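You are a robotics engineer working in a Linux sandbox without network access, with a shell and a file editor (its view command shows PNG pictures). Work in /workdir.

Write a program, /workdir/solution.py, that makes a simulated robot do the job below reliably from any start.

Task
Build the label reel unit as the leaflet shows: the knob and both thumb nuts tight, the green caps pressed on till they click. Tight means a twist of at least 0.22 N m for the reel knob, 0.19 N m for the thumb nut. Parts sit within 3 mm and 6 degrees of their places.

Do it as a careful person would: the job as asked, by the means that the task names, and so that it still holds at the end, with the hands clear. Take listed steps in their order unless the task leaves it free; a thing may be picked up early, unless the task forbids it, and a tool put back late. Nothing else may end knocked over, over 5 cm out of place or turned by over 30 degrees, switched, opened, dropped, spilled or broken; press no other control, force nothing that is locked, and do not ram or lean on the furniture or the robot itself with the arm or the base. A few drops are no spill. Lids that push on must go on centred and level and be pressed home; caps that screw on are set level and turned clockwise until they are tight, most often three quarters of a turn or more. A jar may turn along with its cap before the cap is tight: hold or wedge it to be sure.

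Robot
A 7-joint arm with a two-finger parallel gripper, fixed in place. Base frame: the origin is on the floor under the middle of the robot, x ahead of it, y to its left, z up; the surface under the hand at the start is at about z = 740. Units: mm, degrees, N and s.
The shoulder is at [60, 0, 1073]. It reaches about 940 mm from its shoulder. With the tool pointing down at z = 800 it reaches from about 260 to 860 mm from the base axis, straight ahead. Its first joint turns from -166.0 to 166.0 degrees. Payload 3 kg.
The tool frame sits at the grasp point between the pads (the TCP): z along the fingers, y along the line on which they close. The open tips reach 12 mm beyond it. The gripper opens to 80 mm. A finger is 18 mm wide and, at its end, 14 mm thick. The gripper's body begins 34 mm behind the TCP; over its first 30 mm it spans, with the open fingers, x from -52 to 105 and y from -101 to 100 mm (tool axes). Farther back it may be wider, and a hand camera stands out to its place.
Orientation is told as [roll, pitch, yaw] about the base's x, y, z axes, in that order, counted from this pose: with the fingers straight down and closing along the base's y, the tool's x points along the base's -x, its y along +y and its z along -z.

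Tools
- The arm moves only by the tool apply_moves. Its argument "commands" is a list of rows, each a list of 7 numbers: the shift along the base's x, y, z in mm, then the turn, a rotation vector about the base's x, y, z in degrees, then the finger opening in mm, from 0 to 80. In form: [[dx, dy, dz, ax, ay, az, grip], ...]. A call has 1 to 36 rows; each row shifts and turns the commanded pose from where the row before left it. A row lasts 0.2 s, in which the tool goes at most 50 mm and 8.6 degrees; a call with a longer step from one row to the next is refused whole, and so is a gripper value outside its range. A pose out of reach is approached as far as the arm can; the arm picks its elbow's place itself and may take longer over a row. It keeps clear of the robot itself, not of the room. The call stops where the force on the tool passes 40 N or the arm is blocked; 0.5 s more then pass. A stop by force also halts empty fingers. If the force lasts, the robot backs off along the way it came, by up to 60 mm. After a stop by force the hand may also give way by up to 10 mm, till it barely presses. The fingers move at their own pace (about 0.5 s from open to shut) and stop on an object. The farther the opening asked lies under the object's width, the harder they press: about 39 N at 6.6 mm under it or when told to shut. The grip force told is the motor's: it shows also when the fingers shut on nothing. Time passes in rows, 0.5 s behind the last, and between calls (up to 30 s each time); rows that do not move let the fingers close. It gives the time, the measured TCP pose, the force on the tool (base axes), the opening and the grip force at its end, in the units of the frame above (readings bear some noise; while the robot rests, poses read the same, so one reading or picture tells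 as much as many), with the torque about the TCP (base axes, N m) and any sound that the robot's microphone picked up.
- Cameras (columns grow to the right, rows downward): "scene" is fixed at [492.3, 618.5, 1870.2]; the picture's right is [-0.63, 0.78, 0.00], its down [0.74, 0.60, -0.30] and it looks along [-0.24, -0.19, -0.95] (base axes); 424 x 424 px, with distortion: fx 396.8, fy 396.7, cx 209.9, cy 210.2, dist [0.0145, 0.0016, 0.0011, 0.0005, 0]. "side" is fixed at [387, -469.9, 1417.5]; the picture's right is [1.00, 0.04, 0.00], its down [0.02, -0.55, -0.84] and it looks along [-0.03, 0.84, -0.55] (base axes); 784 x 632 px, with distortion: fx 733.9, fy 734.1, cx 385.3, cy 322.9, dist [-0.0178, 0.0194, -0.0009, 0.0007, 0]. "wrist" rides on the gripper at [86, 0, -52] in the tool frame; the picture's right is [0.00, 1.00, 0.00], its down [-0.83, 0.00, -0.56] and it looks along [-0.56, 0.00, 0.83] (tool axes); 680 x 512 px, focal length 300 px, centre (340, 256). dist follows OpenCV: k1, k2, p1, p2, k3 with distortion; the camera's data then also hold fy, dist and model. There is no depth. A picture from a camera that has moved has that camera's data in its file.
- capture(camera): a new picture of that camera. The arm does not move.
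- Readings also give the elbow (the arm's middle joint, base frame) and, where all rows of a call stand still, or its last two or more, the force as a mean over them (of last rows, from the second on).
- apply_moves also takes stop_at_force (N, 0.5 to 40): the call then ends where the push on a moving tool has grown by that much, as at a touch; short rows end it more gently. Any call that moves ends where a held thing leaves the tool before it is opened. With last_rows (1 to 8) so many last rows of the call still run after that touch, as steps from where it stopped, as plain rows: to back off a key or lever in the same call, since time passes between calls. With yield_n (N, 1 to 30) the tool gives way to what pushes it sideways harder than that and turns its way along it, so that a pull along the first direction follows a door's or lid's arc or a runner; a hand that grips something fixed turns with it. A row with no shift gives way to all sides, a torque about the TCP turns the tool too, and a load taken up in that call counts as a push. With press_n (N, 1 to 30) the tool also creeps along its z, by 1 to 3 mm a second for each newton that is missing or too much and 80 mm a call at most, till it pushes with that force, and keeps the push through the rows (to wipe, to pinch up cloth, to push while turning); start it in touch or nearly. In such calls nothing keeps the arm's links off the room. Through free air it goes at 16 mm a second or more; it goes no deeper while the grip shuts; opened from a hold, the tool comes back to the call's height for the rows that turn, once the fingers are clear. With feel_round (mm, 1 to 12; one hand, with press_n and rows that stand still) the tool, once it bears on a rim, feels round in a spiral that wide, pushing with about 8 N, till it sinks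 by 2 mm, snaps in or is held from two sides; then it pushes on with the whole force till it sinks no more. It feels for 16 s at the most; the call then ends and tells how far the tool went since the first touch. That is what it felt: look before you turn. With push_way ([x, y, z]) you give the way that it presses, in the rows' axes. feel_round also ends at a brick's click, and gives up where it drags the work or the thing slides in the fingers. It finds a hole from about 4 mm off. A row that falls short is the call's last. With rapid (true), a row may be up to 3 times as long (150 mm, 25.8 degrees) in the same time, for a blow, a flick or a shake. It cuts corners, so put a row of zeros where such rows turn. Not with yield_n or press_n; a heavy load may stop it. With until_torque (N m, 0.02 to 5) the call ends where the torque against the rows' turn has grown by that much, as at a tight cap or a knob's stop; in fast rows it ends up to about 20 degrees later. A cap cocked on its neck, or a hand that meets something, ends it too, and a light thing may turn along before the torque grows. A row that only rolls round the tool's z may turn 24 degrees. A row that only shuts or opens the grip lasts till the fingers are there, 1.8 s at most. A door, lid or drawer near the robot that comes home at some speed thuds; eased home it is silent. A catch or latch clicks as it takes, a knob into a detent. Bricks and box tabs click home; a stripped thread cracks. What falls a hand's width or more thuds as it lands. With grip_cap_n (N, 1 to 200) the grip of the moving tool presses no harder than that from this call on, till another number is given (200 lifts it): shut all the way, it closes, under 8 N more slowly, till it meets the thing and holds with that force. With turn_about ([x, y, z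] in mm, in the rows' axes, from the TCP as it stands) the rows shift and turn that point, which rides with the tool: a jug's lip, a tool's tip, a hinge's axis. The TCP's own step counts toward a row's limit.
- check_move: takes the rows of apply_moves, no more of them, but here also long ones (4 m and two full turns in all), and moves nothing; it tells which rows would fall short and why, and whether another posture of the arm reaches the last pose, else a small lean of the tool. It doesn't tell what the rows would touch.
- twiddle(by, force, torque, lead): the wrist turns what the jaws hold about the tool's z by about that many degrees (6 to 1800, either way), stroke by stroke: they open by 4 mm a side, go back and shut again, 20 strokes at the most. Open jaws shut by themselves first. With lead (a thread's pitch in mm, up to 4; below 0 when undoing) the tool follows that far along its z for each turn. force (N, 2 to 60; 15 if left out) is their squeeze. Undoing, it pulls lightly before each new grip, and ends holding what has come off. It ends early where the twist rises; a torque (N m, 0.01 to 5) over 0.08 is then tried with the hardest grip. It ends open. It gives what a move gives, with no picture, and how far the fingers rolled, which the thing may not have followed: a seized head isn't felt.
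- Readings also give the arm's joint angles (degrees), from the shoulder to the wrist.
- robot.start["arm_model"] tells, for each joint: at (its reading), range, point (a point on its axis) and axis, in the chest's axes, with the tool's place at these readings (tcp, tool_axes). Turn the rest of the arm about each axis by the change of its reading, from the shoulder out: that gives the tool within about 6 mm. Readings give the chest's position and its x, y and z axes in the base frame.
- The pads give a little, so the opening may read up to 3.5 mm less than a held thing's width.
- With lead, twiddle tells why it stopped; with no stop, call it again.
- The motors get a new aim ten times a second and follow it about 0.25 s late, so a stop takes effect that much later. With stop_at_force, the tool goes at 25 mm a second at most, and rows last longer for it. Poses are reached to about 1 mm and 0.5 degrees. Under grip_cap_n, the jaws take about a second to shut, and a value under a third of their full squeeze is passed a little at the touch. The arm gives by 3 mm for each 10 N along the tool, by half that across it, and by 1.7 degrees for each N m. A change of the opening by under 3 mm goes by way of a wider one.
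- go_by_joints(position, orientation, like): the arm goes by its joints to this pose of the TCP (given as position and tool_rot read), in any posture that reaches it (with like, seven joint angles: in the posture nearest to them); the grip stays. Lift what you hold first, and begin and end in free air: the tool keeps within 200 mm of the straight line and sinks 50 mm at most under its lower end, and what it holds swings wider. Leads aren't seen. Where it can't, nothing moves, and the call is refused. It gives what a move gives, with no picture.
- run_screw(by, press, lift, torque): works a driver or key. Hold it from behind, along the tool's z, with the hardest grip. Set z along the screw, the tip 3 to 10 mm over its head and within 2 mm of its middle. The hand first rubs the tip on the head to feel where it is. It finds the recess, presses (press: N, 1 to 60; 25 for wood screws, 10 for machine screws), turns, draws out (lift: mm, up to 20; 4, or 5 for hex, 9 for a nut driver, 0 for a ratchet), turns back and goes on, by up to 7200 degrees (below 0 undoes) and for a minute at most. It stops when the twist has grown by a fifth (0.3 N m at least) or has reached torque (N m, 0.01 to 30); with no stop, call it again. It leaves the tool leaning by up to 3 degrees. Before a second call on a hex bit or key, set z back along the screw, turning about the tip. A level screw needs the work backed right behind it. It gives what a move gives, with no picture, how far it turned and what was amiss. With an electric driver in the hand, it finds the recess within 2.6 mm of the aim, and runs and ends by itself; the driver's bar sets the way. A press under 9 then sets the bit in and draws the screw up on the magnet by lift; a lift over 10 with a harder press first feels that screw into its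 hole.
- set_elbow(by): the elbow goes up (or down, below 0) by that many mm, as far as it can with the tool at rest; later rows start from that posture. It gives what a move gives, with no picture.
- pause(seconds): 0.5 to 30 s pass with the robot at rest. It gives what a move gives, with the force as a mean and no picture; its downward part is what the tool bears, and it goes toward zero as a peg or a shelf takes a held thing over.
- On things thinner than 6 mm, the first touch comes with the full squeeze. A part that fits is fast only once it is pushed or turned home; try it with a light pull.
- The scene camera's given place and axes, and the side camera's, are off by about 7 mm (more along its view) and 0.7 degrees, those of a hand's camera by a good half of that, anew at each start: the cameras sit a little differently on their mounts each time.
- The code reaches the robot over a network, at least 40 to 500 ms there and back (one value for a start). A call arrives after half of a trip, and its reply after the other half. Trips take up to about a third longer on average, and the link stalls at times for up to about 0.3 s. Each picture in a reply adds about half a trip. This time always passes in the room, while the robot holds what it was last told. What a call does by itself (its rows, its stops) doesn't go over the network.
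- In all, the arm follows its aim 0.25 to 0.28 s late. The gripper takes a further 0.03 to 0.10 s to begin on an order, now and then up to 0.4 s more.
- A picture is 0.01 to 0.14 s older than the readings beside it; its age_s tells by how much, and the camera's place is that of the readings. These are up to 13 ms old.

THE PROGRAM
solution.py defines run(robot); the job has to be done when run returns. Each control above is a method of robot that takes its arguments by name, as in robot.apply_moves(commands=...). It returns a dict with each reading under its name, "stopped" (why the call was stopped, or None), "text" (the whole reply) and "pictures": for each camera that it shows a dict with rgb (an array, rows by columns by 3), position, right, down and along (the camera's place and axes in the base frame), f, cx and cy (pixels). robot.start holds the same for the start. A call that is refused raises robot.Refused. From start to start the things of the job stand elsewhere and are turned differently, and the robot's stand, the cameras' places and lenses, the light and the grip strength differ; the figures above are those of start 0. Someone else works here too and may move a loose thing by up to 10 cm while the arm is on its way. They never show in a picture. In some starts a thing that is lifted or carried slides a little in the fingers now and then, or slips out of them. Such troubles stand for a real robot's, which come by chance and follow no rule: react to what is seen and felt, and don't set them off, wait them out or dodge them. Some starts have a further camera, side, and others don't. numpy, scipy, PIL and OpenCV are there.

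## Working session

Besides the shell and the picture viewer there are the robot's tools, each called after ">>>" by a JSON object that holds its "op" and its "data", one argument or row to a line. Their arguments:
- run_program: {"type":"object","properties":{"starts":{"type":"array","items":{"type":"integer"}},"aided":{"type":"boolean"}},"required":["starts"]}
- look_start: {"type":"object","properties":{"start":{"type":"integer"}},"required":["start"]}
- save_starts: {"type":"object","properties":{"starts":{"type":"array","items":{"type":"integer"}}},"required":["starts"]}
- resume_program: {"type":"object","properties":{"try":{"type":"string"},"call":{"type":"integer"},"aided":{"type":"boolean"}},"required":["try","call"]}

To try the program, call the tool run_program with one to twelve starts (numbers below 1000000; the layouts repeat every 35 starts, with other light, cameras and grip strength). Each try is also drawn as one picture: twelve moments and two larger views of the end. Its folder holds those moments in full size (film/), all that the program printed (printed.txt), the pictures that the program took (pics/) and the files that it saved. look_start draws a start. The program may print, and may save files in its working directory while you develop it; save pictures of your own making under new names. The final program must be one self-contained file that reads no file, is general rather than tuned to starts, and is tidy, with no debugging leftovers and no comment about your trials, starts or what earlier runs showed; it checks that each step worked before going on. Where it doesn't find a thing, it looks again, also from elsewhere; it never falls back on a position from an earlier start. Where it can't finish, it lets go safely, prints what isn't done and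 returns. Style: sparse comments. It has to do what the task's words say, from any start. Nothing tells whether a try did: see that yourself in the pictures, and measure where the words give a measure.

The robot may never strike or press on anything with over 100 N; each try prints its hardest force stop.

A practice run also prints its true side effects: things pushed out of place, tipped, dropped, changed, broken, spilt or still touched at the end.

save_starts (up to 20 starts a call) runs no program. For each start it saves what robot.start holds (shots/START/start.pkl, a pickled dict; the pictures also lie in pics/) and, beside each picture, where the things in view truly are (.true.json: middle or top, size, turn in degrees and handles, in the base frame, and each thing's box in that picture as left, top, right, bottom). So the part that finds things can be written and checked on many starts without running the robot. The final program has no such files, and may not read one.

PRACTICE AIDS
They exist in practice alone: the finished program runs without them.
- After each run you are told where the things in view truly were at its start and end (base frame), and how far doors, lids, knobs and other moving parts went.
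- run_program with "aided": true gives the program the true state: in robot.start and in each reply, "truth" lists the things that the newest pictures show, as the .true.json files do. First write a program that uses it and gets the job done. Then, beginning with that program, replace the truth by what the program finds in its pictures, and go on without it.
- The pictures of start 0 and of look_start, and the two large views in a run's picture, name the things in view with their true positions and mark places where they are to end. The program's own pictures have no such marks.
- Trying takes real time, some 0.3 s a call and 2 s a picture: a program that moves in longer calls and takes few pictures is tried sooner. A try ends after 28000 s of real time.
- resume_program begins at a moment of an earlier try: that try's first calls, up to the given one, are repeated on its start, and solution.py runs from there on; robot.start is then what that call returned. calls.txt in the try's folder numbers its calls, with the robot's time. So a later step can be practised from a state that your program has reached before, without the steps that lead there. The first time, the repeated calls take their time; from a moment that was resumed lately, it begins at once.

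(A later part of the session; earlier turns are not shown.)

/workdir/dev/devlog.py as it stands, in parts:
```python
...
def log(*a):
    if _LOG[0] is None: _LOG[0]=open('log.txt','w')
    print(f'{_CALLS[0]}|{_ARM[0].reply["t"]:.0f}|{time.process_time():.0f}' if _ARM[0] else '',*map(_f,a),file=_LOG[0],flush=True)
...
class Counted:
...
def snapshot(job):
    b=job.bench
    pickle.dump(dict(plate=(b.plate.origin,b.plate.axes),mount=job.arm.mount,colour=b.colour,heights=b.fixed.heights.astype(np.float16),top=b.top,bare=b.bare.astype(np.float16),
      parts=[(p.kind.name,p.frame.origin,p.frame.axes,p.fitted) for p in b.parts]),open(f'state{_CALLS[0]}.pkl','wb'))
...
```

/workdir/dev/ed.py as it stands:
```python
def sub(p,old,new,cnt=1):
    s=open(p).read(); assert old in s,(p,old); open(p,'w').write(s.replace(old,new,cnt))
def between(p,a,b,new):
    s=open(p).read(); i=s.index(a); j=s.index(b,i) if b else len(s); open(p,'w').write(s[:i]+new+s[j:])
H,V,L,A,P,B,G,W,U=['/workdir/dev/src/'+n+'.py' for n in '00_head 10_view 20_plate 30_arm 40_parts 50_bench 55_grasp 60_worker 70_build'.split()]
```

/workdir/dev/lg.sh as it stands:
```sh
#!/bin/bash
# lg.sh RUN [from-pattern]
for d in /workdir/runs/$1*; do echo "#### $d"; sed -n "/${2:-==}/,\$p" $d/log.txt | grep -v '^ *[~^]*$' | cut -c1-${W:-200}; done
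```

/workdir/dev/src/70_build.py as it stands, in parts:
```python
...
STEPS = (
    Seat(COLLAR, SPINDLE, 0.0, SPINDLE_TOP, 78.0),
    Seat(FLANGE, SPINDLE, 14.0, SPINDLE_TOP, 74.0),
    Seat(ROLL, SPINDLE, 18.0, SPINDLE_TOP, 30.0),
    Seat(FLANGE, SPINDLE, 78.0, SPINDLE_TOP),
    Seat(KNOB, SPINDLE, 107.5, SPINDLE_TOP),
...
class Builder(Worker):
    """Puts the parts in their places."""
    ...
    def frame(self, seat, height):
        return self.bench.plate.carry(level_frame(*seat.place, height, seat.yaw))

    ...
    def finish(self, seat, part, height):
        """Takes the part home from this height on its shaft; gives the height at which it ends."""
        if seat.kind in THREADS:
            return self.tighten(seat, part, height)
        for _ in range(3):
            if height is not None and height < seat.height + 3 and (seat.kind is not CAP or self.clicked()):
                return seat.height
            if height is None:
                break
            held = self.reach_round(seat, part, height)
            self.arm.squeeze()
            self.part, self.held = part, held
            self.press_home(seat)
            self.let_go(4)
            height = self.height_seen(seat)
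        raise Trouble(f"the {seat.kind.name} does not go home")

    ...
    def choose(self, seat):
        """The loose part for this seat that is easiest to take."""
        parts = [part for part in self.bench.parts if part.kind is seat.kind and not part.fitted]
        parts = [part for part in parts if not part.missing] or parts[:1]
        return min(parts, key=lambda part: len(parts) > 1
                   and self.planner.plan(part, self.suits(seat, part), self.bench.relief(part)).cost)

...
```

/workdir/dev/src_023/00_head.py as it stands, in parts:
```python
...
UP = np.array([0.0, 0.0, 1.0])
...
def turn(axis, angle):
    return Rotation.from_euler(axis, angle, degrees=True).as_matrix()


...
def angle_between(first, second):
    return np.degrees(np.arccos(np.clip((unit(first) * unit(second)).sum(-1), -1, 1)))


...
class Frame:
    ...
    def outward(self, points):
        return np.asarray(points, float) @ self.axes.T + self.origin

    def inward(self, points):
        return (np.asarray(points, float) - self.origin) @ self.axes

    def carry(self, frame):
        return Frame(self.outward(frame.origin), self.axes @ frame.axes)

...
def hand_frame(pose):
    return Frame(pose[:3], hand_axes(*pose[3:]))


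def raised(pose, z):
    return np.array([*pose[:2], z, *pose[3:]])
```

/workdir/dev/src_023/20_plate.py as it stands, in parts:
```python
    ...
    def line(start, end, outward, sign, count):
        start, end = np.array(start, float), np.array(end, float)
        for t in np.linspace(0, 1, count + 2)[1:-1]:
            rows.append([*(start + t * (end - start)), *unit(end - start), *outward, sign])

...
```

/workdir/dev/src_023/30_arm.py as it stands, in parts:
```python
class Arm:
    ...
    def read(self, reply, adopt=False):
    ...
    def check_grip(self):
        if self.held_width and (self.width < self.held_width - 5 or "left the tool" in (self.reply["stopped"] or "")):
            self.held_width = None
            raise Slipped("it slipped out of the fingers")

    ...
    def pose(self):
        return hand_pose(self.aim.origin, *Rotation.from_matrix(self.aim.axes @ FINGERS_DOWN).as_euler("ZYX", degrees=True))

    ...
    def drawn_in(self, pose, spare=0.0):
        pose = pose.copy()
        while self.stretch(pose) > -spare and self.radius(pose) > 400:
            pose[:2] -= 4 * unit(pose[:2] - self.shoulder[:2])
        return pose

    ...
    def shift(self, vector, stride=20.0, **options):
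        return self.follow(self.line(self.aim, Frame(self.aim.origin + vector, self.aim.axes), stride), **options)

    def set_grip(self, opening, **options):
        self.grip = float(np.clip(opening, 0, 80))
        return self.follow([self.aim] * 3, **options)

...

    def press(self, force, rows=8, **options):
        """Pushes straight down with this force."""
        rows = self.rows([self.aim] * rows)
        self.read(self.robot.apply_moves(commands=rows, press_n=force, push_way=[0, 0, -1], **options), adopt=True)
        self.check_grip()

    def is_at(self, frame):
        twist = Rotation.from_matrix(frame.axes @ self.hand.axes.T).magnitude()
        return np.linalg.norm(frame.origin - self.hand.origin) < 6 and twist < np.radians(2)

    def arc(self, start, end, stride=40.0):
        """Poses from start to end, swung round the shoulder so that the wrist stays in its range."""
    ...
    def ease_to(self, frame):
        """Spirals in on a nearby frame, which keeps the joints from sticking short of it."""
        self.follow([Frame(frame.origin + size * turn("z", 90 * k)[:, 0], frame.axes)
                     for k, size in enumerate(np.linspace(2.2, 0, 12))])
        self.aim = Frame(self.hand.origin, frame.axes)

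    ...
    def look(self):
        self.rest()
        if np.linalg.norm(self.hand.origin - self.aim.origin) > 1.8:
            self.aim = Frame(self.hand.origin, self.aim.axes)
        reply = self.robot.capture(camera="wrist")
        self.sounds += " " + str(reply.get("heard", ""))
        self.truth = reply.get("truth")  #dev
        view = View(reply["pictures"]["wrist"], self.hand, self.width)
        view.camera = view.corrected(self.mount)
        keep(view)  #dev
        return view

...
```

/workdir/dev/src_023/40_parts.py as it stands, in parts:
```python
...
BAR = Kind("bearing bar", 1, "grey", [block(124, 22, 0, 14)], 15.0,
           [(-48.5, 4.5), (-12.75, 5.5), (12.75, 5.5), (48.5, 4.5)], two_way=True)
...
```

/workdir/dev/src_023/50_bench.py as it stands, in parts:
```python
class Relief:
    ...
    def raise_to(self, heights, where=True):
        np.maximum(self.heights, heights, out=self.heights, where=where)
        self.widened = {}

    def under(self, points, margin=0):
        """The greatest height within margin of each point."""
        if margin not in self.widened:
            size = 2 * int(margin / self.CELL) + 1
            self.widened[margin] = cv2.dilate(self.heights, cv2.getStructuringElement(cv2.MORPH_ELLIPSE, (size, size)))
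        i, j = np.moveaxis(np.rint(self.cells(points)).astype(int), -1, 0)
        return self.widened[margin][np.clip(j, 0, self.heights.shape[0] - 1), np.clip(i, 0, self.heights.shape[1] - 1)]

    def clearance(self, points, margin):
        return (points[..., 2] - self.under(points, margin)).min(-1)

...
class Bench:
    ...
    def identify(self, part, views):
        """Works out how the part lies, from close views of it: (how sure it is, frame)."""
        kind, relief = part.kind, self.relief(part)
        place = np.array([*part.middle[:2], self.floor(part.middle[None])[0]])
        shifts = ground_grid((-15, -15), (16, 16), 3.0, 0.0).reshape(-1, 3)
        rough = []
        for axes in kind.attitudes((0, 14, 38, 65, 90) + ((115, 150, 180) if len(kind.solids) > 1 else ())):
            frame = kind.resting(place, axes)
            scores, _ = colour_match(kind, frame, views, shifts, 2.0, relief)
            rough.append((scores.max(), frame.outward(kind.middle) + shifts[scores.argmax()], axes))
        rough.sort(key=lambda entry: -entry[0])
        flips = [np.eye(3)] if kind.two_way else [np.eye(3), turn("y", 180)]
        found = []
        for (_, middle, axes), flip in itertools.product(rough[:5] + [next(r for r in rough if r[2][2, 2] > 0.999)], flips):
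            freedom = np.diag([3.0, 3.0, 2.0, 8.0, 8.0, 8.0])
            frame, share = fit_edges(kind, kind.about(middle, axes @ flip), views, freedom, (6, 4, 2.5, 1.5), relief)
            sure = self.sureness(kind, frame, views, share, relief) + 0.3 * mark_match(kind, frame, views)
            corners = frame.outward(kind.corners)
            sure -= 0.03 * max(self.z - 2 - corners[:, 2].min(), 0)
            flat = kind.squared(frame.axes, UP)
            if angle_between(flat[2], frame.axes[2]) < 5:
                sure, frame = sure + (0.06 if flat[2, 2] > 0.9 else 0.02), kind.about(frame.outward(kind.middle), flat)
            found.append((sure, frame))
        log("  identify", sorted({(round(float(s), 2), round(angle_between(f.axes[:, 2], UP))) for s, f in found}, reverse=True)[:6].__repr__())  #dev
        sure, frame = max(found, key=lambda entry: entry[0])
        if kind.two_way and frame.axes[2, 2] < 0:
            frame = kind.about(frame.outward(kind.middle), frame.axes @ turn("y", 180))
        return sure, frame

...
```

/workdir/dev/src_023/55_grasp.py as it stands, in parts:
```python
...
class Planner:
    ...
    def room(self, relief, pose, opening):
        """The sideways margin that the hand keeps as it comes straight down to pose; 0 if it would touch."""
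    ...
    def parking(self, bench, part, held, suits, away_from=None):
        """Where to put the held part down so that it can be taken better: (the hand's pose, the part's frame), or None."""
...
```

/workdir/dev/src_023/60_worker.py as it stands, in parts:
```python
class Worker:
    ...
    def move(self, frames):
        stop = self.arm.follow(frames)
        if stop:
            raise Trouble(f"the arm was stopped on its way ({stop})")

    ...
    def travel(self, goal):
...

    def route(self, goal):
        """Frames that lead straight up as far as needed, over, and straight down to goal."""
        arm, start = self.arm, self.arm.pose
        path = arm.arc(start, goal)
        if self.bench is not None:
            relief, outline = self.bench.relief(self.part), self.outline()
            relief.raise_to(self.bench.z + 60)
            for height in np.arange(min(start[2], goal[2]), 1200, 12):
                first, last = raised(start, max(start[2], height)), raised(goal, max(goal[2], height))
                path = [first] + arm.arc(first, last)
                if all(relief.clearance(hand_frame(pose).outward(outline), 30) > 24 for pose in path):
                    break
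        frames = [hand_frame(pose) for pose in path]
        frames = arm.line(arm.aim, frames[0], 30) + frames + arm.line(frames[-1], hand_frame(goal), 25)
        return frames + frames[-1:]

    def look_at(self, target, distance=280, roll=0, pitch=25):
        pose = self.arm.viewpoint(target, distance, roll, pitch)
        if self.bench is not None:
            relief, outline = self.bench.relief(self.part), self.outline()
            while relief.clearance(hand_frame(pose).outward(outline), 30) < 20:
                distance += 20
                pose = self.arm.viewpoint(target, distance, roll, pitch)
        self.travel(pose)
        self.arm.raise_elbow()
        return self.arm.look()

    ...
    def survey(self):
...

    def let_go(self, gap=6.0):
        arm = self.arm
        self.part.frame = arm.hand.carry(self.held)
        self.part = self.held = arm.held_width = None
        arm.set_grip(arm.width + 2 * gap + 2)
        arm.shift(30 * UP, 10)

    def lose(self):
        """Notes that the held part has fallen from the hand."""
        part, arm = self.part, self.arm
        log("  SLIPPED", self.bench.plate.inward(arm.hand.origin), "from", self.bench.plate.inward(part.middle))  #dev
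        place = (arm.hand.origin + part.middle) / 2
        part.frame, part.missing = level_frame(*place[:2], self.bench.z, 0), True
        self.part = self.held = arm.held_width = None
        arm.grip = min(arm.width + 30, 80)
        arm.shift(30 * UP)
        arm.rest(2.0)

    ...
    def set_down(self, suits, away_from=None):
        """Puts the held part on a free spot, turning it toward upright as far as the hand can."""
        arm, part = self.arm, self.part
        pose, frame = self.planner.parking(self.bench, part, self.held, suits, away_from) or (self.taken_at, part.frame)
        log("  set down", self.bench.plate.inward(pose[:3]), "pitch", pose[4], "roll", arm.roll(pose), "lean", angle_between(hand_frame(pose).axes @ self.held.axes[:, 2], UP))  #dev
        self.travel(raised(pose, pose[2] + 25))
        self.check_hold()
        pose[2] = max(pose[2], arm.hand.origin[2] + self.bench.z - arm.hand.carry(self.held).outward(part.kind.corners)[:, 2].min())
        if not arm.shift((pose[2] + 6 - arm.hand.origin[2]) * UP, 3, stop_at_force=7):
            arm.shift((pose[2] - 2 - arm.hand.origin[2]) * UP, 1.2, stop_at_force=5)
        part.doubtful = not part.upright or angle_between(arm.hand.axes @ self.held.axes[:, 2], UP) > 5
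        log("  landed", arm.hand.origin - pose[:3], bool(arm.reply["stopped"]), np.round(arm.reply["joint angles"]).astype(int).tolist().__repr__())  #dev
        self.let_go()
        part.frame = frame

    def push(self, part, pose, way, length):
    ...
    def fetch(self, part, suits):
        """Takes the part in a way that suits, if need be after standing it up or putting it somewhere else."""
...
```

```bash
cd /workdir && grep -B5 -A8 MISSED runs/024_start57/log.txt | cut -c1-190; echo; grep -B5 -A8 MISSED runs/024_start65/log.txt | cut -c1-190; echo; grep -B6 -A6 TROUBLE runs/024_start53/log.txt | cut -c1-190; grep -B5 -A8 MISSED runs/023_start24/log.txt | cut -c1-190
```

```text
450|1044|99   seat 68.00 seen 67.79 share 0.84 colour 0.81
450|1044|99 == thumb nut
453|1050|101   plan 0.03 [-33.4 -231.3 -4.5] pitch 0.00 roll 1.64 42.42
456|1055|101   near 0.92 1.00 [-0.2 -0.0 0.0] -0.00
460|1062|101   grip 0.00 of 26.43 0.00 at [-0.8 0.1 0.8] j [23, 19, 4, 160, -41, 2, 30]
461|1063|101   MISSED tcp [-34.2 -232.0 -3.7] F [0.0 0.0 -0.2] Mz -0.02 w 42.70 0.00 
464|1070|101   elbow [-2.0 -14.5 41.8 163.1 35.1 35.5 47.5] [0.0 0.1 0.1]
471|1085|102   elbow [-1.5 -4.8 37.9 150.6 3.6 53.5 -2.9] [0.2 0.8 -0.3]
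473|1086|105   identify [(0.0, 27), (-0.01, 52), (-0.05, 67), (-0.07, 164), (-0.07, 68), (-0.22, 141)]
473|1086|105   find thumb nut 0.87 0.87 [437.4 199.2 748.3] 
473|1086|108   identify [(0.66, 0), (0.62, 6), (0.61, 6), (0.61, 5), (0.59, 168), (0.58, 168)]
473|1086|108   examined 0.66 [437.1 202.4 741.5] axis [-0.0 0.0 10.0] TRUE err [0.1 2.4 -6.5] tilt 0 vs 0
479|1101|109   find thumb nut 0.83 0.83 [437.1 199.1 748.3] 
481|1109|109   elbow [-3.6 0.1 38.3 153.6 -11.3 26.0 91.8] [-0.3 0.5 0.6]

103|213|53   seat 18.00 seen 17.35 share 0.62 colour 0.31
103|213|53 == reel flange
106|218|54   plan 0.01 [-320.2 81.4 -0.5] pitch 0.00 roll -0.84 46.09
109|222|54   near 0.88 1.00 [-0.8 -0.9 0.0] -0.00
113|229|54   grip 0.10 of 30.09 16.50 at [0.2 -0.1 1.0] j [56, 55, 15, 84, -17, 44, 9]
114|230|54   MISSED tcp [-319.9 80.3 0.5] F [0.1 0.1 0.1] Mz 0.00 w 46.30 0.20 
120|245|55   elbow [52.2 45.3 17.4 81.7 -14.6 55.5 -105.2] [0.3 -0.4 -1.3]
125|252|60   identify [(0.06, 0), (0.0, 152), (0.0, 129), (0.0, 119), (0.0, 116), (0.0, 112)]
125|252|60   find reel flange 0.88 0.88 [248.1 604.7 750.4] 
125|252|65   identify [(0.94, 0), (0.91, 0), (0.89, 0), (0.85, 0), (0.47, 180), (0.45, 180)]
125|252|65   examined 0.94 [248.1 604.6 750.3] axis [0.0 0.0 10.0] TRUE err [0.1 0.6 -0.7] tilt 0 vs 0
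125|252|65   plan 0.29 [-332.0 -12.1 -0.6] pitch 0.00 roll 17.30 46.03
128|266|66   near 0.89 1.00 [0.0 0.0 0.0] -0.08
132|273|66   grip 29.50 of 30.02 23.70 at [0.2 -0.2 -1.5] j [70, 43, 2, 106, -3, 32, -16]

258|692|64   seat 2.50 seen 1.84 share 0.85 colour 0.83
258|692|64 == label sensor
261|697|71   plan 20.62 [-94.3 135.3 22.0] pitch -5.00 roll 129.78 59.98
264|711|71   near 0.91 1.00 [-0.0 -0.1 0.0] -0.00
268|718|71   grip 40.20 of 40.00 23.70 at [1.0 -0.1 3.7] j [35, 66, 31, 66, -23, 50, -124]
272|729|72   hold 0.23 [-10.7 -0.0 -3.7] 19.51 0.41 SLID
272|729|72   TROUBLE the label sensor has shifted in the fingers
273|732|73   set down [-154.2 -158.6 24.5] pitch 14.00 roll -13.01 lean 0.23
276|737|73   hold 0.27 [-4.1 0.0 17.9] 1.53 0.46 SLID
278|741|73   landed [0.1 -0.1 -0.5] False [50, 28, 19, 124, -9, 43, 18]
289|765|79   identify [(1.02, 0), (0.92, 180), (0.72, 81), (0.66, 99)]
289|765|79   examined 1.02 [224.1 478.5 762.5] axis [0.0 0.0 10.0] TRUE err [0.1 0.5 -0.5] tilt 0 vs 0
289|765|79   plan 2.76 [-159.7 -167.3 21.6] pitch -15.00 roll -15.79 56.00
53|124|43   landed [0.4 0.0 -0.0] True [44, 42, 20, 113, -21, 27, -46]
55|127|43 == aside shaft cap [103.0 151.8 -11.9]
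58|134|44   plan 7.91 [103.0 151.8 -4.5] pitch -15.00 roll 24.68 32.01
61|139|44   near 0.94 1.00 [-0.1 0.3 0.0] -0.00
65|146|44   grip 0.70 of 16.01 0.10 at [0.5 -0.9 0.4] j [30, 80, 12, 39, -5, 48, -27]
66|148|44   MISSED tcp [103.8 151.7 -4.1] F [0.1 -0.1 0.2] Mz 0.01 w 31.40 0.00 
76|171|45   identify [(0.06, 0), (0.0, 14), (-0.04, 180), (-0.06, 166)]
76|171|46   find shaft cap 0.92 0.92 [771.2 421.6 748.4] 
76|171|47   identify [(1.03, 0), (1.02, 0), (0.99, 0), (0.87, 180)]
76|171|47   examined 1.03 [771.6 421.3 747.8] axis [-0.0 0.0 10.0] TRUE err [0.6 0.3 -0.2] tilt 0 vs 0
79|180|50   neighbour drive roller
79|180|50   plan 0.01 [175.3 87.4 38.0] pitch 0.00 roll 0.65 41.82
82|185|51   near 0.87 1.00 [0.3 0.5 0.0] -0.00
86|193|51   grip 25.20 of 25.83 29.30 at [-0.1 -1.2 -1.1] j [28, 68, 3, 50, -3, 62, 0]
```

```bash
cd /workdir/dev && python3 - <<'E'
exec(open('ed.py').read())
between(W,'    def route(self','    def look_at(','''    def route(self, goal):
        """Frames that lead up as far as needed, over, and straight down to goal. A load is kept low where it can be."""
        arm, start = self.arm, self.arm.pose
        path = arm.arc(start, goal)
        if self.bench is not None:
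            relief, outline = self.bench.relief(self.part), self.outline()
            if self.part is None:
                relief.raise_to(self.bench.z + 60)
            for height in np.arange(min(start[2], goal[2]), 1200, 12):
                first, last = raised(start, max(start[2], height)), raised(goal, max(goal[2], height))
                path = [first] + arm.arc(first, last, 20 if self.part else 40)
                lowest = [pose[2] + 24 - relief.clearance(hand_frame(pose).outward(outline), 30) for pose in path]
                if all(pose[2] > z for pose, z in zip(path, lowest)):
                    break
            if self.part is not None:
                climb = 20.0 * np.arange(len(path))
                heights = np.maximum.accumulate((lowest - climb)[::-1])[::-1] + climb
                heights = np.maximum.accumulate(np.maximum(heights, start[2]))
                path = [arm.drawn_in(raised(pose, z)) for pose, z in zip(path, heights)]
        frames = [hand_frame(pose) for pose in path]
        frames = arm.line(arm.aim, frames[0], 20 if self.part else 30) + frames + arm.line(frames[-1], hand_frame(goal), 25)
        return frames + frames[-1:]

''')
sub(B,'''            if angle_between(flat[2], frame.axes[2]) < 5:
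''','''            unsupported = len(kind.solids) == 1 and np.ptp(relief.under(frame.outward(kind.skin), 4)) < 1
            if angle_between(flat[2], frame.axes[2]) < (25 if unsupported else 5):
''')
between(W,'    def let_go(self','    def lose(self','''    def let_go(self, gap=6.0, tip_over=False):
        arm, part = self.arm, self.part
        part.frame = arm.hand.carry(self.held)
        self.part = self.held = arm.held_width = None
        arm.set_grip(arm.width + 2 * gap + 2)
        if tip_over:
            # One finger strokes up the part's side till it falls flat.
            relief, tips = self.bench.relief(part), arm.hand.outward(self.outline())[:, 2].min()
            side = max((arm.aim.axes[:, 1], -arm.aim.axes[:, 1]),
                       key=lambda way: self.planner.room(relief, arm.pose + [*(30 * way + 12 * UP), 0, 0, 0], arm.grip))
            arm.shift((gap + 1) * side + (self.bench.z + 13 - tips) * UP, 3, stop_at_force=7)
            arm.shift(23 * side + 12 * UP, 1.5, stop_at_force=7)
        arm.shift(30 * UP, 10)

''')
sub(W,'''        self.let_go()
        part.frame = frame
''','''        self.let_go(tip_over=part.kind is BAR and abs(self.held.axes[1, 2]) > 0.7)
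        part.frame = frame
''')
E
cat x8.py | head -60; cat build.py
```

```text
def yaw_of(w,seat,cap=True):
    if cap: w.arm.truth=w.robot.capture(camera='wrist').get('truth')
    ts=[t for t in (w.arm.truth or []) if t['name'].endswith(seat.kind.name) and np.linalg.norm((t['centre']-w.point(seat,0))[:2])<10]
    return ts[0]['yaw'] if ts else None
def down(w,seat):
    log('==',seat.kind.name); arm=w.arm; thread=THREADS[seat.kind]; part=w.choose(seat)
    while not w.place(seat,part): pass
    height=w.height_seen(seat,(None,(220,0,0))); w.reach_round(seat,part,height); arm.set_grip(arm.grip,grip_cap_n=200)
    for k in range(6):
        reply=arm.read(w.robot.twiddle(by=1080.,force=15,torque=0.12,lead=thread.lead),adopt=True); state(w,'  twiddle'); log('   yaw',repr(yaw_of(w,seat)))
        if reply['stopped']: break
    arm.grip=arm.width; arm.shift(30*UP,10); part.fitted=True; part.frame=w.frame(seat,thread.home)
    return part
def turnrows(arm,step,n,**o):
    rows=[[0,0,0,0,0,-float(step),float(arm.grip)]]*n
    return arm.read(w_robot[0].apply_moves(commands=rows,**o),adopt=True)
w_robot=[None]
def spin(w,seat,part,step,n,tag='',dz=0,**o):
    arm=w.arm; w.reach_round(seat,part,THREADS[seat.kind].home+dz,40); arm.set_grip(0,grip_cap_n=200); arm.rest(); y0=yaw_of(w,seat)
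    r=turnrows(arm,step,n,**o); log('  SPIN',tag,step,n,repr(o),'yaw',y0,'->',yaw_of(w,seat),'M',r['moment'][2],r['finger_force'],arm.width,'F',arm.force,(r['stopped'] or '')[:60],r['joint angles'])
    arm.set_grip(arm.width+14); arm.shift(30*UP,10)
def slow(w,seat,part):
    arm=w.arm; w.reach_round(seat,part,THREADS[seat.kind].home,40); arm.set_grip(0,grip_cap_n=200); arm.rest(); y0=yaw_of(w,seat); out=[]
    for k in range(22):
        arm.follow([Frame(arm.aim.origin,turn('z',-2)@arm.aim.axes)]); out.append(arm.reply['moment'][2])
    log('  SLOW yaw',y0,'->',yaw_of(w,seat),' '.join(f'{100*t:.0f}' for t in out))
    arm.set_grip(arm.width+14); arm.shift(30*UP,10)
def twid(w,seat,part,tq):
    arm=w.arm; thread=THREADS[seat.kind]; w.reach_round(seat,part,thread.home); arm.set_grip(arm.grip,grip_cap_n=200); y0=yaw_of(w,seat)
    r=arm.read(w.robot.twiddle(by=120.,force=15,torque=tq,lead=thread.lead),adopt=True); log('  TWID',tq,'yaw',y0,'->',yaw_of(w,seat),(r['stopped'] or '')[:80],r['text'][-300:].replace('\n',' '))
    arm.grip=arm.width; arm.shift(30*UP,10)
def top(w,seat,part):
    arm=w.arm; thread=THREADS[seat.kind]; w.reach_round(seat,part,thread.home,40); y0=yaw_of(w,seat); arm.shift(20*UP,10); arm.set_grip(16)
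    arm.shift(-12*UP,1.5,stop_at_force=7); arm.press(28,6); log('   pressed',arm.force,w.bench.plate.inward(arm.hand.origin))
    r=turnrows(arm,6,8,press_n=28,push_way=[0,0,-1]); m=r['moment'][2]; f=arm.force; arm.shift(30*UP,10); arm.set_grip(45)
    log('  TOP yaw',y0,'->',yaw_of(w,seat),'M',m,f)
def wedge(w,seat,part,d):
    arm=w.arm; thread=THREADS[seat.kind]; w.reach_round(seat,part,thread.home,40); y0=yaw_of(w,seat)
    centre=arm.aim.origin.copy(); x=arm.aim.axes[:,0]
    arm.shift((9+d)*x,4); arm.set_grip(0,grip_cap_n=200); arm.rest(); log('   wedge F',arm.force,arm.width)
    out=[]
    for k in range(12):
        R=turn('z',-4); arm.follow([Frame(centre+R@(arm.aim.origin-centre),R@arm.aim.axes)])
        out.append(arm.reply['moment'][2]+np.cross(arm.hand.origin-centre,arm.force)[2]/1000)
    log('  WEDGE',d,'yaw',y0,'->',yaw_of(w,seat),' '.join(f'{100*t:.0f}' for t in out),arm.force,arm.width)
    arm.set_grip(45); arm.shift(30*UP,10)
def run(robot):
    w=Builder(Counted(robot)); w_robot[0]=w.robot
    try:
        w.survey(); snapshot(w); w.bench.unit=[(seat.kind, w.frame(seat, seat.height)) for seat in STEPS]
        w.fit(STEPS[12])
        s=STEPS[13]; p=down(w,s); slow(w,s,p); slow(w,s,p); spin(w,s,p,8,8); spin(w,s,p,23,3); spin(w,s,p,23,3); twid(w,s,p,.35)
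        for tq in (.15,.2,.25,.3): spin(w,s,p,23,3,until_torque=tq)
        slow(w,s,p)
        s=STEPS[14]; p=down(w,s); twid(w,s,p,.35); slow(w,s,p); top(w,s,p); spin(w,s,p,23,3,'deep',-3); wedge(w,s,p,4); slow(w,s,p)
    except Exception: log(traceback.format_exc())
import sys,glob
final='final' in sys.argv
src=[open(f).read().rstrip('\n')+'\n' for f in sorted(glob.glob('/workdir/dev/src/*.py'))]
if final: src=[''.join(l for l in s.splitlines(True) if not l.rstrip().endswith('#dev')) for s in src]; extra=[]
else: extra=[open('/workdir/dev/'+f).read() for f in ['devlog.py']+sys.argv[1:]]
open('/workdir/solution.py','w').write('\n\n'.join(src+extra))
```

```bash
cd /workdir/dev && cat > x9.py <<'E'
def bar_truth(w,part):
    w.look_at(part.middle); t=[t for t in w.arm.truth if t['name'].endswith('bar')]
    log('  BAR',repr([(x['centre'],x.get('tilt')) for x in t])); return t[0] if t else None
def on_edge(w,part,drop):
    arm=w.arm; seat=STEPS[12]
    while True:
        try:
            w.fetch(part,is_level); pose,frame=w.planner.parking(w.bench,part,w.held,is_level); w.travel(raised(pose,pose[2]+25))
            if drop:
                arm.shift(75*UP); w.move(arm.line(arm.aim,Frame(arm.aim.origin,arm.aim.axes@turn('x',drop)),10)); arm.shift(-22*UP,4,stop_at_force=6)
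                w.part=w.held=arm.held_width=None; arm.set_grip(70); arm.shift(40*UP); w.move(arm.line(arm.aim,Frame(arm.aim.origin,arm.aim.axes@turn('x',-drop)),10))
            else:
                arm.shift(-25*UP,2,stop_at_force=6); w.part=w.held=arm.held_width=None; arm.set_grip(60)
                side=arm.aim.axes[:,1]; pivot=arm.aim.origin*[1,1,0]+11*side+(w.bench.z+12)*UP
                w.move([Frame(pivot+(x+30)*side+z*UP,arm.aim.axes) for x,z in [(-30,4),(-26,4)]+[(-21.5*np.cos(a)+4*np.sin(a),21.5*np.sin(a)+4*np.cos(a)) for a in np.radians(np.arange(0,80,4))]])
                arm.shift(40*UP)
            part.frame=frame; part.doubtful=True; return
        except Slipped: w.lose()
def run(robot):
    w=Builder(Counted(robot))
    try:
        w.survey(); snapshot(w); part=w.choose(STEPS[12]); drop=0
        for k in range(5):
            log('== edge',drop); on_edge(w,part,drop); t=bar_truth(w,part)
            if t and abs(t.get('tilt',0)-90)>20: drop=(drop+10 if drop else 62)
    except Exception: log(traceback.format_exc())
E
python3 build.py x9.py
```

```text
(no output)
```

>>> {"op": "run_program", "data": {
  "starts": [8,29],
  "aided": true
}}

```text
start 8: the program ran to its end; ended at 1206 s after 398 calls; force stops 0; side effects: none; picture: runs/025_start8/film.png
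truly, at the start (base frame, mm): spacer collar middle [427.0, 669.0, 747.0], turned 52.0 degrees; reel flange middle [415.0, 345.0, 751.0], turned 32.0 degrees; reel flange middle [303.0, 533.0, 751.0], turned -31.0 degrees; small label roll middle [267.0, 657.0, 770.0], turned -59.0 degrees; label sensor middle [429.0, 589.0, 763.0], turned -69.0 degrees; drive roller middle [509.0, 154.0, 772.0], turned -125.0 degrees; pressure roller middle [773.0, 326.0, 772.0], turned -166.0 degrees; guide roller middle [634.0, 488.0, 772.0], turned 151.0 degrees; guide roller middle [663.0, 434.0, 772.0], turned 167.0 degrees; bearing bar middle [485.0, 249.0, 747.0], turned 72.0 degrees; reel knob middle [373.0, 698.0, 750.0], turned -114.0 degrees; thumb nut middle [634.0, 43.0, 748.0], turned -66.0 degrees; thumb nut middle [850.0, 248.0, 748.0], turned 136.0 degrees; shaft cap middle [566.0, 134.0, 748.0], turned 161.0 degrees; shaft cap middle [551.0, 227.0, 748.0], turned -75.0 degrees
truly, at the end (base frame, mm): spacer collar middle [427.0, 669.0, 747.0], turned 52.0 degrees; reel flange middle [415.0, 345.0, 751.0], turned 32.0 degrees; reel flange middle [303.0, 533.0, 751.0], turned -31.0 degrees; small label roll middle [267.0, 657.0, 770.0], turned -59.0 degrees; label sensor middle [429.0, 589.0, 763.0], turned -69.0 degrees; drive roller middle [509.0, 154.0, 772.0], turned -125.0 degrees; pressure roller middle [773.0, 326.0, 772.0], turned -166.0 degrees; guide roller middle [634.0, 488.0, 772.0], turned 151.0 degrees; guide roller middle [663.0, 434.0, 772.0], turned 167.0 degrees; bearing bar middle [444.0, 229.0, 751.0], turned 127.0 degrees; reel knob middle [373.0, 698.0, 750.0], turned -114.0 degrees; thumb nut middle [634.0, 43.0, 748.0], turned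 -66.0 degrees; thumb nut middle [850.0, 248.0, 748.0], turned 136.0 degrees; shaft cap middle [566.0, 134.0, 748.0], turned 161.0 degrees; shaft cap middle [551.0, 227.0, 748.0], turned -75.0 degrees; small parts tray middle [648.0, 150.0, 744.0], turned -45.0 degrees

start 29: the program ran to its end; ended at 234 s after 92 calls; force stops 0; side effects: none; picture: runs/025_start29/film.png
truly, at the start (base frame, mm): spacer collar middle [397.0, 591.0, 747.0], turned 140.0 degrees; reel flange middle [295.0, 317.0, 751.0], turned -133.0 degrees; reel flange middle [221.0, 443.0, 751.0], turned -162.0 degrees; small label roll middle [367.0, 396.0, 770.0], turned -84.0 degrees; label sensor middle [318.0, 485.0, 763.0], turned 164.0 degrees; drive roller middle [798.0, 217.0, 772.0], turned 95.0 degrees; pressure roller middle [463.0, 80.0, 772.0], turned 102.0 degrees; guide roller middle [537.0, 27.0, 772.0], turned 152.0 degrees; guide roller middle [513.0, 111.0, 772.0], turned -45.0 degrees; bearing bar middle [431.0, 202.0, 747.0], turned 119.0 degrees; reel knob middle [507.0, 652.0, 750.0], turned 137.0 degrees; thumb nut middle [655.0, -64.0, 748.0], turned 146.0 degrees; thumb nut middle [876.0, 219.0, 748.0], turned -134.0 degrees; shaft cap middle [556.0, 141.0, 748.0], turned 89.0 degrees; shaft cap middle [839.0, -66.0, 748.0], turned -116.0 degrees
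truly, at the end (base frame, mm): spacer collar middle [397.0, 591.0, 747.0], turned 140.0 degrees; reel flange middle [295.0, 317.0, 751.0], turned -133.0 degrees; reel flange middle [221.0, 443.0, 751.0], turned -162.0 degrees; small label roll middle [367.0, 396.0, 770.0], turned -84.0 degrees; label sensor middle [318.0, 485.0, 763.0], turned 164.0 degrees; drive roller middle [798.0, 217.0, 772.0], turned 95.0 degrees; pressure roller middle [463.0, 80.0, 772.0], turned 102.0 degrees; guide roller middle [537.0, 27.0, 772.0], turned 152.0 degrees; guide roller middle [513.0, 111.0, 772.0], turned -45.0 degrees; bearing bar middle [495.0, 218.0, 747.0], turned 120.0 degrees; reel knob middle [507.0, 652.0, 750.0], turned 137.0 degrees; thumb nut middle [655.0, -64.0, 748.0], turned 146.0 degrees; thumb nut middle [876.0, 219.0, 748.0], turned -134.0 degrees; shaft cap middle [556.0, 141.0, 748.0], turned 89.0 degrees; shaft cap middle [839.0, -66.0, 748.0], turned -116.0 degrees; small parts tray middle [683.0, 44.0, 744.0], turned -45.0 degrees
```

```bash
cd /workdir; W=150 dev/lg.sh 025 | grep -v "identify\|hold\|near\|find"
```

```text
#### /workdir/runs/025_start29
37|70|63 == edge 0
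40|105|63   plan 1.49 [-17.9 -166.6 -5.0] pitch 0.00 roll -89.16 38.00
47|121|64   grip 21.30 of 22.00 23.20 at [-0.7 -0.2 0.1] j [36, 23, -5, 149, 14, 8, 79]
56|144|65   BAR [([435.0, 186.0, 747.0], 0)]
56|144|65 == edge 62
65|166|72   examined 0.81 [433.6 186.1 746.6] axis [-0.0 -0.0 10.0] TRUE err [-1.4 0.1 -0.4] tilt 0 vs 0
65|166|72   plan 1.48 [-4.8 -175.7 -5.0] pitch 0.00 roll -88.98 38.00
72|188|73   grip 22.10 of 22.00 23.10 at [-0.3 0.7 -1.2] j [35, 23, -5, 149, 16, 8, 77]
83|211|74   BAR [([495.0, 218.0, 747.0], 0)]
83|211|74 == edge 72
92|233|88   examined 0.78 [494.7 217.6 745.9] axis [-0.0 0.0 10.0] TRUE err [-0.3 -0.4 -1.1] tilt 0 vs 0
92|233|98 Traceback (most recent call last):
  File "solution.py", line 1990, in run
    log('== edge',drop); on_edge(w,part,drop); t=bar_truth(w,part)
  File "solution.py", line 1974, in on_edge
    w.fetch(part,is_level); pose,frame=w.planner.parking(w.bench,part,w.held,is_level); w.travel(raised(pose,pose[2]+25))
  File "solution.py", line 1602, in fetch
    self.make_room(part, suits)
  File "solution.py", line 1593, in make_room
    raise Trouble(f"the hand cannot get at the {part.kind.name}")
<run_path>.Trouble: the hand cannot get at the bearing bar
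#### /workdir/runs/025_start8
38|77|50 == edge 0
41|112|51   plan 0.69 [86.5 -145.5 -5.0] pitch 0.00 roll 41.32 38.00
48|128|52   grip 21.70 of 22.00 28.30 at [-0.7 0.5 1.1] j [45, 29, -11, 136, 20, 16, -56]
57|155|53   BAR [([446.0, 232.0, 747.0], 0)]
57|155|53 == edge 62
66|178|61   examined 0.93 [446.7 232.8 747.0] axis [0.0 0.0 10.0] TRUE err [0.7 0.8 0.0] tilt 0 vs 0
66|178|61   plan 0.81 [71.4 -183.5 -5.3] pitch 0.00 roll -48.77 38.00
73|201|62   grip 21.40 of 22.00 27.60 at [0.2 0.1 -0.4] j [44, 26, -10, 143, 21, 12, 33]
84|225|63   BAR [([449.0, 245.0, 747.0], 0)]
84|225|63 == edge 72
93|248|68   examined 0.83 [449.0 245.2 746.5] axis [0.0 0.0 10.0] TRUE err [0.0 0.2 -0.5] tilt 0 vs 0
93|248|69   plan 0.84 [64.2 -173.2 -5.8] pitch 0.00 roll -50.16 38.00
100|268|69   grip 21.20 of 22.00 28.20 at [0.3 0.1 -0.2] j [48, 27, -12, 141, 24, 14, 32]
111|292|70   BAR [([454.0, 248.0, 751.0], 90)]
111|292|70 == edge 72
120|315|86   examined 0.73 [454.3 250.1 750.8] axis [-0.2 -10.0 0.0] TRUE err [0.3 2.1 -0.2] tilt 90 vs 90
120|315|87   plan 74.56 [64.5 -166.0 -3.5] pitch 0.00 roll -33.42 30.00
127|346|88   grip 14.00 of 14.00 28.20 at [-0.6 -0.3 -0.8] j [51, 28, -14, 140, 26, 15, 14]
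128|348|99   set down [69.5 -205.0 -3.8] pitch 0.00 roll -78.24 lean 90.00
133|371|99   landed [-0.3 -0.3 -0.5] True [57, 26, -18, 145, 38, 13, 50]
139|384|100   elbow [80.5 0.1 -43.2 153.0 -10.6 26.6 91.5] [-0.2 -0.3 0.1]
143|395|100   elbow [69.2 4.2 -42.4 148.2 6.2 28.9 -118.9] [-0.7 0.5 -0.9]
147|403|100   elbow [77.0 11.5 -46.4 134.5 9.6 58.1 -7.2] [-1.0 0.5 -0.3]
149|405|116   examined 0.80 [440.1 230.9 750.9] axis [-7.4 -6.8 0.0] TRUE err [0.1 -0.1 -0.1] tilt 90 vs 90
149|405|117   plan 74.31 [68.1 -189.6 -6.4] pitch 0.00 roll -78.81 30.00
156|437|118   grip 13.90 of 14.00 27.60 at [-1.2 0.2 -0.4] j [72, 32, -32, 141, 54, 20, 40]
157|439|128   set down [69.1 -204.9 -6.2] pitch 0.00 roll -78.93 lean 90.00
162|460|129   landed [-1.3 0.0 -0.7] True [72, 30, -31, 143, 55, 18, 39]
168|474|129   elbow [127.1 4.5 -88.0 153.0 -0.6 26.4 84.3] [0.0 -0.2 0.1]
172|484|129   elbow [84.2 5.4 -56.8 148.2 9.9 29.1 -121.5] [-1.0 0.7 -0.4]
176|493|129   elbow [71.8 10.6 -41.1 134.4 7.8 57.9 -5.8] [-0.7 0.6 -0.9]
178|495|150   examined 0.77 [440.9 230.8 750.7] axis [-7.5 -6.6 0.0] TRUE err [-0.1 -0.2 -0.3] tilt 90 vs 90
178|495|152   plan 75.33 [68.7 -189.1 -3.6] pitch 0.00 roll -79.76 30.00
185|532|153   grip 14.20 of 14.00 27.60 at [-0.6 0.6 -0.6] j [63, 28, -24, 142, 44, 17, 48]
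186|534|168   set down [69.1 -204.9 -3.5] pitch 0.00 roll -79.83 lean 90.00
191|560|168   landed [-0.1 0.6 -0.9] True [64, 27, -24, 144, 46, 15, 46]
197|573|169   elbow [93.0 0.3 -55.6 152.8 -10.4 26.6 91.4] [0.6 0.1 -0.1]
201|584|169   elbow [76.3 4.5 -49.4 148.0 7.4 29.3 -119.8] [-0.0 -1.0 -0.0]
205|593|169   elbow [78.1 11.7 -47.5 134.4 9.3 58.1 -7.1] [0.1 -0.8 -0.1]
207|594|187   examined 0.78 [441.8 229.9 750.3] axis [-7.6 -6.5 0.0] TRUE err [-0.2 -0.1 -0.7] tilt 90 vs 90
207|594|188   plan 75.34 [70.0 -189.2 -4.0] pitch 0.00 roll -80.69 30.00
214|628|189   grip 14.10 of 14.00 28.10 at [0.3 -0.2 -0.5] j [70, 31, -30, 141, 51, 19, 43]
215|630|199   set down [70.4 -205.0 -3.3] pitch 0.00 roll -80.57 lean 90.00
220|651|200   landed [0.8 0.5 -1.6] False [71, 30, -30, 143, 53, 18, 42]
226|664|200   elbow [120.1 2.9 -81.7 152.8 -4.8 26.6 87.6] [0.5 -0.0 -0.8]
230|675|200   elbow [80.1 5.7 -52.9 147.8 9.9 29.2 -122.0] [1.8 -0.4 -1.5]
234|684|200   elbow [91.2 15.9 -60.6 134.4 15.2 58.8 -11.9] [0.0 -0.3 -0.1]
236|685|214   examined 0.76 [442.6 230.5 750.3] axis [-7.7 -6.4 0.0] TRUE err [0.6 0.5 -0.7] tilt 90 vs 90
236|685|215   plan 75.35 [70.2 -188.1 -4.0] pitch 0.00 roll -81.23 30.00
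243|715|216   grip 14.00 of 14.00 27.60 at [-1.1 0.2 -0.7] j [82, 36, -41, 139, 63, 26, 37]
244|717|224   set down [69.2 -204.9 -3.6] pitch 0.00 roll -81.29 lean 90.00
249|736|225   landed [-0.3 -0.5 -1.3] True [82, 34, -41, 142, 64, 24, 36]
255|750|225   elbow [129.6 10.2 -88.2 152.9 11.6 27.0 75.4] [-0.7 -0.1 0.9]
259|761|225   elbow [85.1 5.6 -57.8 148.1 10.3 29.3 -122.0] [-0.2 -0.5 0.1]
263|770|225   elbow [79.3 11.9 -48.7 134.6 9.9 57.9 -7.7] [-0.3 -0.5 -1.2]
265|771|242   examined 0.76 [442.0 230.0 750.9] axis [-7.8 -6.3 0.0] TRUE err [-0.0 0.0 -0.1] tilt 90 vs 90
265|771|243   plan 74.37 [70.0 -188.9 -6.4] pitch 0.00 roll -82.03 30.00
272|804|243   grip 13.80 of 14.00 27.90 at [-0.5 0.3 -0.9] j [71, 31, -30, 140, 52, 19, 44]
273|806|253   set down [69.4 -204.9 -6.5] pitch 0.00 roll -82.15 lean 90.00
278|825|253   landed [-0.2 0.3 -0.9] True [70, 30, -29, 143, 53, 18, 43]
284|839|254   elbow [113.7 0.3 -76.2 152.7 -10.3 27.2 91.1] [0.3 0.2 1.2]
288|850|254   elbow [82.0 5.2 -54.7 148.2 9.1 29.1 -121.0] [-0.8 0.2 -0.7]
292|859|254   elbow [64.5 9.5 -33.8 134.7 5.8 57.3 -4.4] [-0.1 0.2 -0.5]
294|860|270   examined 0.75 [442.4 230.2 750.8] axis [-7.8 -6.2 0.0] TRUE err [0.4 0.2 -0.2] tilt 90 vs 90
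294|860|271   plan 75.38 [70.2 -188.5 -3.5] pitch 0.00 roll -82.75 30.00
301|893|272   grip 14.10 of 14.00 27.80 at [-0.3 -0.1 -1.2] j [58, 27, -20, 142, 37, 15, 56]
302|895|284   set down [70.0 -205.0 -4.1] pitch 0.00 roll -82.70 lean 90.00
307|917|284   landed [-0.2 0.0 -0.5] True [56, 26, -18, 145, 37, 13, 55]
313|931|285   elbow [79.3 0.0 -41.9 152.9 -11.8 26.9 92.3] [-0.5 -0.2 0.7]
317|942|285   elbow [69.2 4.0 -42.4 148.0 5.9 29.4 -118.6] [-0.8 0.4 -0.1]
321|950|285   elbow [76.8 11.4 -46.2 134.4 9.1 58.1 -7.0] [-0.2 0.4 -0.2]
323|952|300   examined 0.74 [442.2 230.5 751.0] axis [-7.9 -6.1 0.0] TRUE err [1.2 1.5 -0.0] tilt 90 vs 90
323|952|301   plan 74.39 [69.9 -188.4 -6.3] pitch 0.00 roll -83.21 30.00
330|983|302   grip 13.90 of 14.00 28.30 at [-0.1 0.1 -1.0] j [71, 32, -31, 141, 53, 19, 45]
331|985|314   set down [69.9 -205.0 -6.5] pitch 0.00 roll -83.13 lean 90.00
336|1007|315   landed [0.6 0.3 -0.9] True [71, 30, -30, 143, 54, 18, 44]
342|1021|315   elbow [121.1 0.2 -83.5 152.8 -11.4 27.1 92.2] [-0.6 0.2 0.8]
346|1032|315   elbow [84.0 5.6 -56.6 148.0 10.2 29.2 -121.7] [0.1 0.5 -0.3]
350|1041|315   elbow [69.8 10.2 -39.0 134.6 7.0 57.5 -5.3] [-0.5 1.1 -1.1]
352|1042|334   examined 0.74 [444.3 230.3 750.4] axis [-8.0 -6.1 0.0] TRUE err [1.3 1.3 -0.6] tilt 90 vs 90
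352|1042|335   plan 75.39 [71.5 -187.0 -3.9] pitch 0.00 roll -83.63 30.00
359|1078|336   grip 13.80 of 14.00 27.80 at [-0.7 0.1 -1.5] j [64, 29, -25, 142, 44, 17, 52]
360|1080|352   set down [69.5 -204.9 -4.3] pitch 0.00 roll -83.60 lean 90.00
365|1106|352   landed [0.0 0.2 -1.4] True [64, 28, -25, 144, 46, 15, 50]
371|1120|352   elbow [93.5 -0.1 -55.8 153.1 -11.8 26.7 92.5] [-1.9 0.9 0.3]
375|1130|352   elbow [75.8 4.7 -48.9 148.1 7.7 28.8 -120.1] [1.4 -0.8 -0.1]
379|1139|353   elbow [81.8 12.7 -51.2 134.3 10.9 58.0 -8.5] [1.1 -0.0 -0.5]
381|1141|369   examined 0.74 [444.0 231.5 752.1] axis [-8.0 -6.0 0.0] TRUE err [1.0 2.5 1.1] tilt 90 vs 90
381|1141|370   plan 74.40 [70.4 -186.4 -5.2] pitch 0.00 roll -84.09 30.00
388|1173|370   grip 13.90 of 14.00 27.30 at [1.0 -0.2 -1.2] j [75, 33, -35, 140, 56, 22, 43]
389|1175|381   set down [70.8 -205.1 -5.0] pitch 2.00 roll -83.58 lean 90.00
394|1196|382   landed [1.4 -0.4 -0.2] False [74, 31, -34, 142, 59, 21, 40]
398|1206|382 Traceback (most recent call last):
  File "solution.py", line 1990, in run
    log('== edge',drop); on_edge(w,part,drop); t=bar_truth(w,part)
  File "solution.py", line 1974, in on_edge
    w.fetch(part,is_level); pose,frame=w.planner.parking(w.bench,part,w.held,is_level); w.travel(raised(pose,pose[2]+25))
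  File "solution.py", line 1607, in fetch
    raise Trouble(f"the {part.kind.name} could not be taken")
<run_path>.Trouble: the bearing bar could not be taken
```

```bash
cd /workdir/dev && python3 - <<'E'
exec(open('ed.py').read())
between(W,'    def let_go(self','    def lose(self','''    def let_go(self, gap=7.0, tip_over=False):
        arm, part = self.arm, self.part
        part.frame = arm.hand.carry(self.held)
        self.part = self.held = arm.held_width = None
        arm.set_grip(arm.width + 2 * gap)
        if tip_over:
            self.tip_over(part)
        arm.shift(30 * UP, 10)

    def tip_over(self, part):
        """Lays a part flat from its narrow edge: one finger presses on its rim and draws it over."""
        arm, relief = self.arm, self.bench.relief(part)
        side = max((arm.aim.axes[:, 1], -arm.aim.axes[:, 1]),
                   key=lambda way: self.planner.room(relief, arm.pose + [*(15 * way), 0, 0, 0], arm.grip))
        rise = part.frame.outward(part.kind.corners)[:, 2].max() + 3 - arm.hand.outward(self.outline())[:, 2].min()
        spot = arm.hand.origin + rise * UP - ((arm.width - part.kind.height) / 2 + OVERLAP[0]) * side
        arm.shift((rise + 1) * UP, 4)
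        for _ in range(2):
            arm.ease_to(Frame(arm.aim.origin + spot - arm.hand.origin, arm.aim.axes))
        arm.press(5, 6)
        log("  pressed", (arm.hand.origin - spot) @ side, arm.hand.origin[2] - spot[2], arm.force)  #dev
        arm.press(5, 14, 16 * side)
        log("  drawn", (arm.hand.origin - spot) @ side, arm.hand.origin[2] - spot[2], arm.force)  #dev

''')
sub(U,'self.let_go(4)','self.let_go(5)',5)
between(A,'    def press(self','    def is_at','''    def press(self, force, rows=8, drag=0.0, **options):
        """Pushes straight down with this force."""
        rows = self.rows([Frame(self.aim.origin + (k + 1) / rows * drag, self.aim.axes) for k in range(rows)])
        self.read(self.robot.apply_moves(commands=rows, press_n=force, push_way=[0, 0, -1], **options), adopt=True)
        self.check_grip()

''')
E
cat > x9.py <<'E'
OVERLAP=[3.5]
def bar_truth(w,part):
    w.look_at(part.middle); t=[t for t in w.arm.truth if t['name'].endswith('bar')]
    log('  BAR',repr([(np.round(w.bench.plate.inward(x['centre'])).tolist(),x.get('tilt')) for x in t])); return t[0] if t else None
def on_edge(w,part,drop):
    arm=w.arm
    w.fetch(part,is_level); pose,frame=w.planner.parking(w.bench,part,w.held,is_level); w.travel(raised(pose,pose[2]+25))
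    arm.shift(80*UP); w.move(arm.line(arm.aim,Frame(arm.aim.origin,arm.aim.axes@turn('x',drop)),10)); arm.shift(-22*UP,4,stop_at_force=6)
    w.part=w.held=arm.held_width=None; arm.set_grip(70); arm.shift(40*UP); w.move(arm.line(arm.aim,Frame(arm.aim.origin,arm.aim.axes@turn('x',-drop)),10))
    part.frame=frame; part.doubtful=True
def run(robot):
    w=Builder(Counted(robot)); rng=np.random.default_rng(int(np.asarray(robot.start['pictures']['wrist']['rgb']).sum()))
    try:
        w.survey(); snapshot(w); part=w.choose(STEPS[12]); edge=False
        while w.arm.reply['t']<480:
          try:
            if edge:
                OVERLAP[0]=rng.choice([2.5,3.5,4.5,5.5]); log('== tip',OVERLAP[0]); w.fetch(part,any_hold); w.set_down(is_level)
            else:
                log('== edge'); on_edge(w,part,78)
            t=bar_truth(w,part); edge=abs(t.get('tilt',0)-90)<20
          except Slipped: w.lose()
    except Exception: log(traceback.format_exc())
E
python3 build.py x9.py
```

```text
(no output)
```

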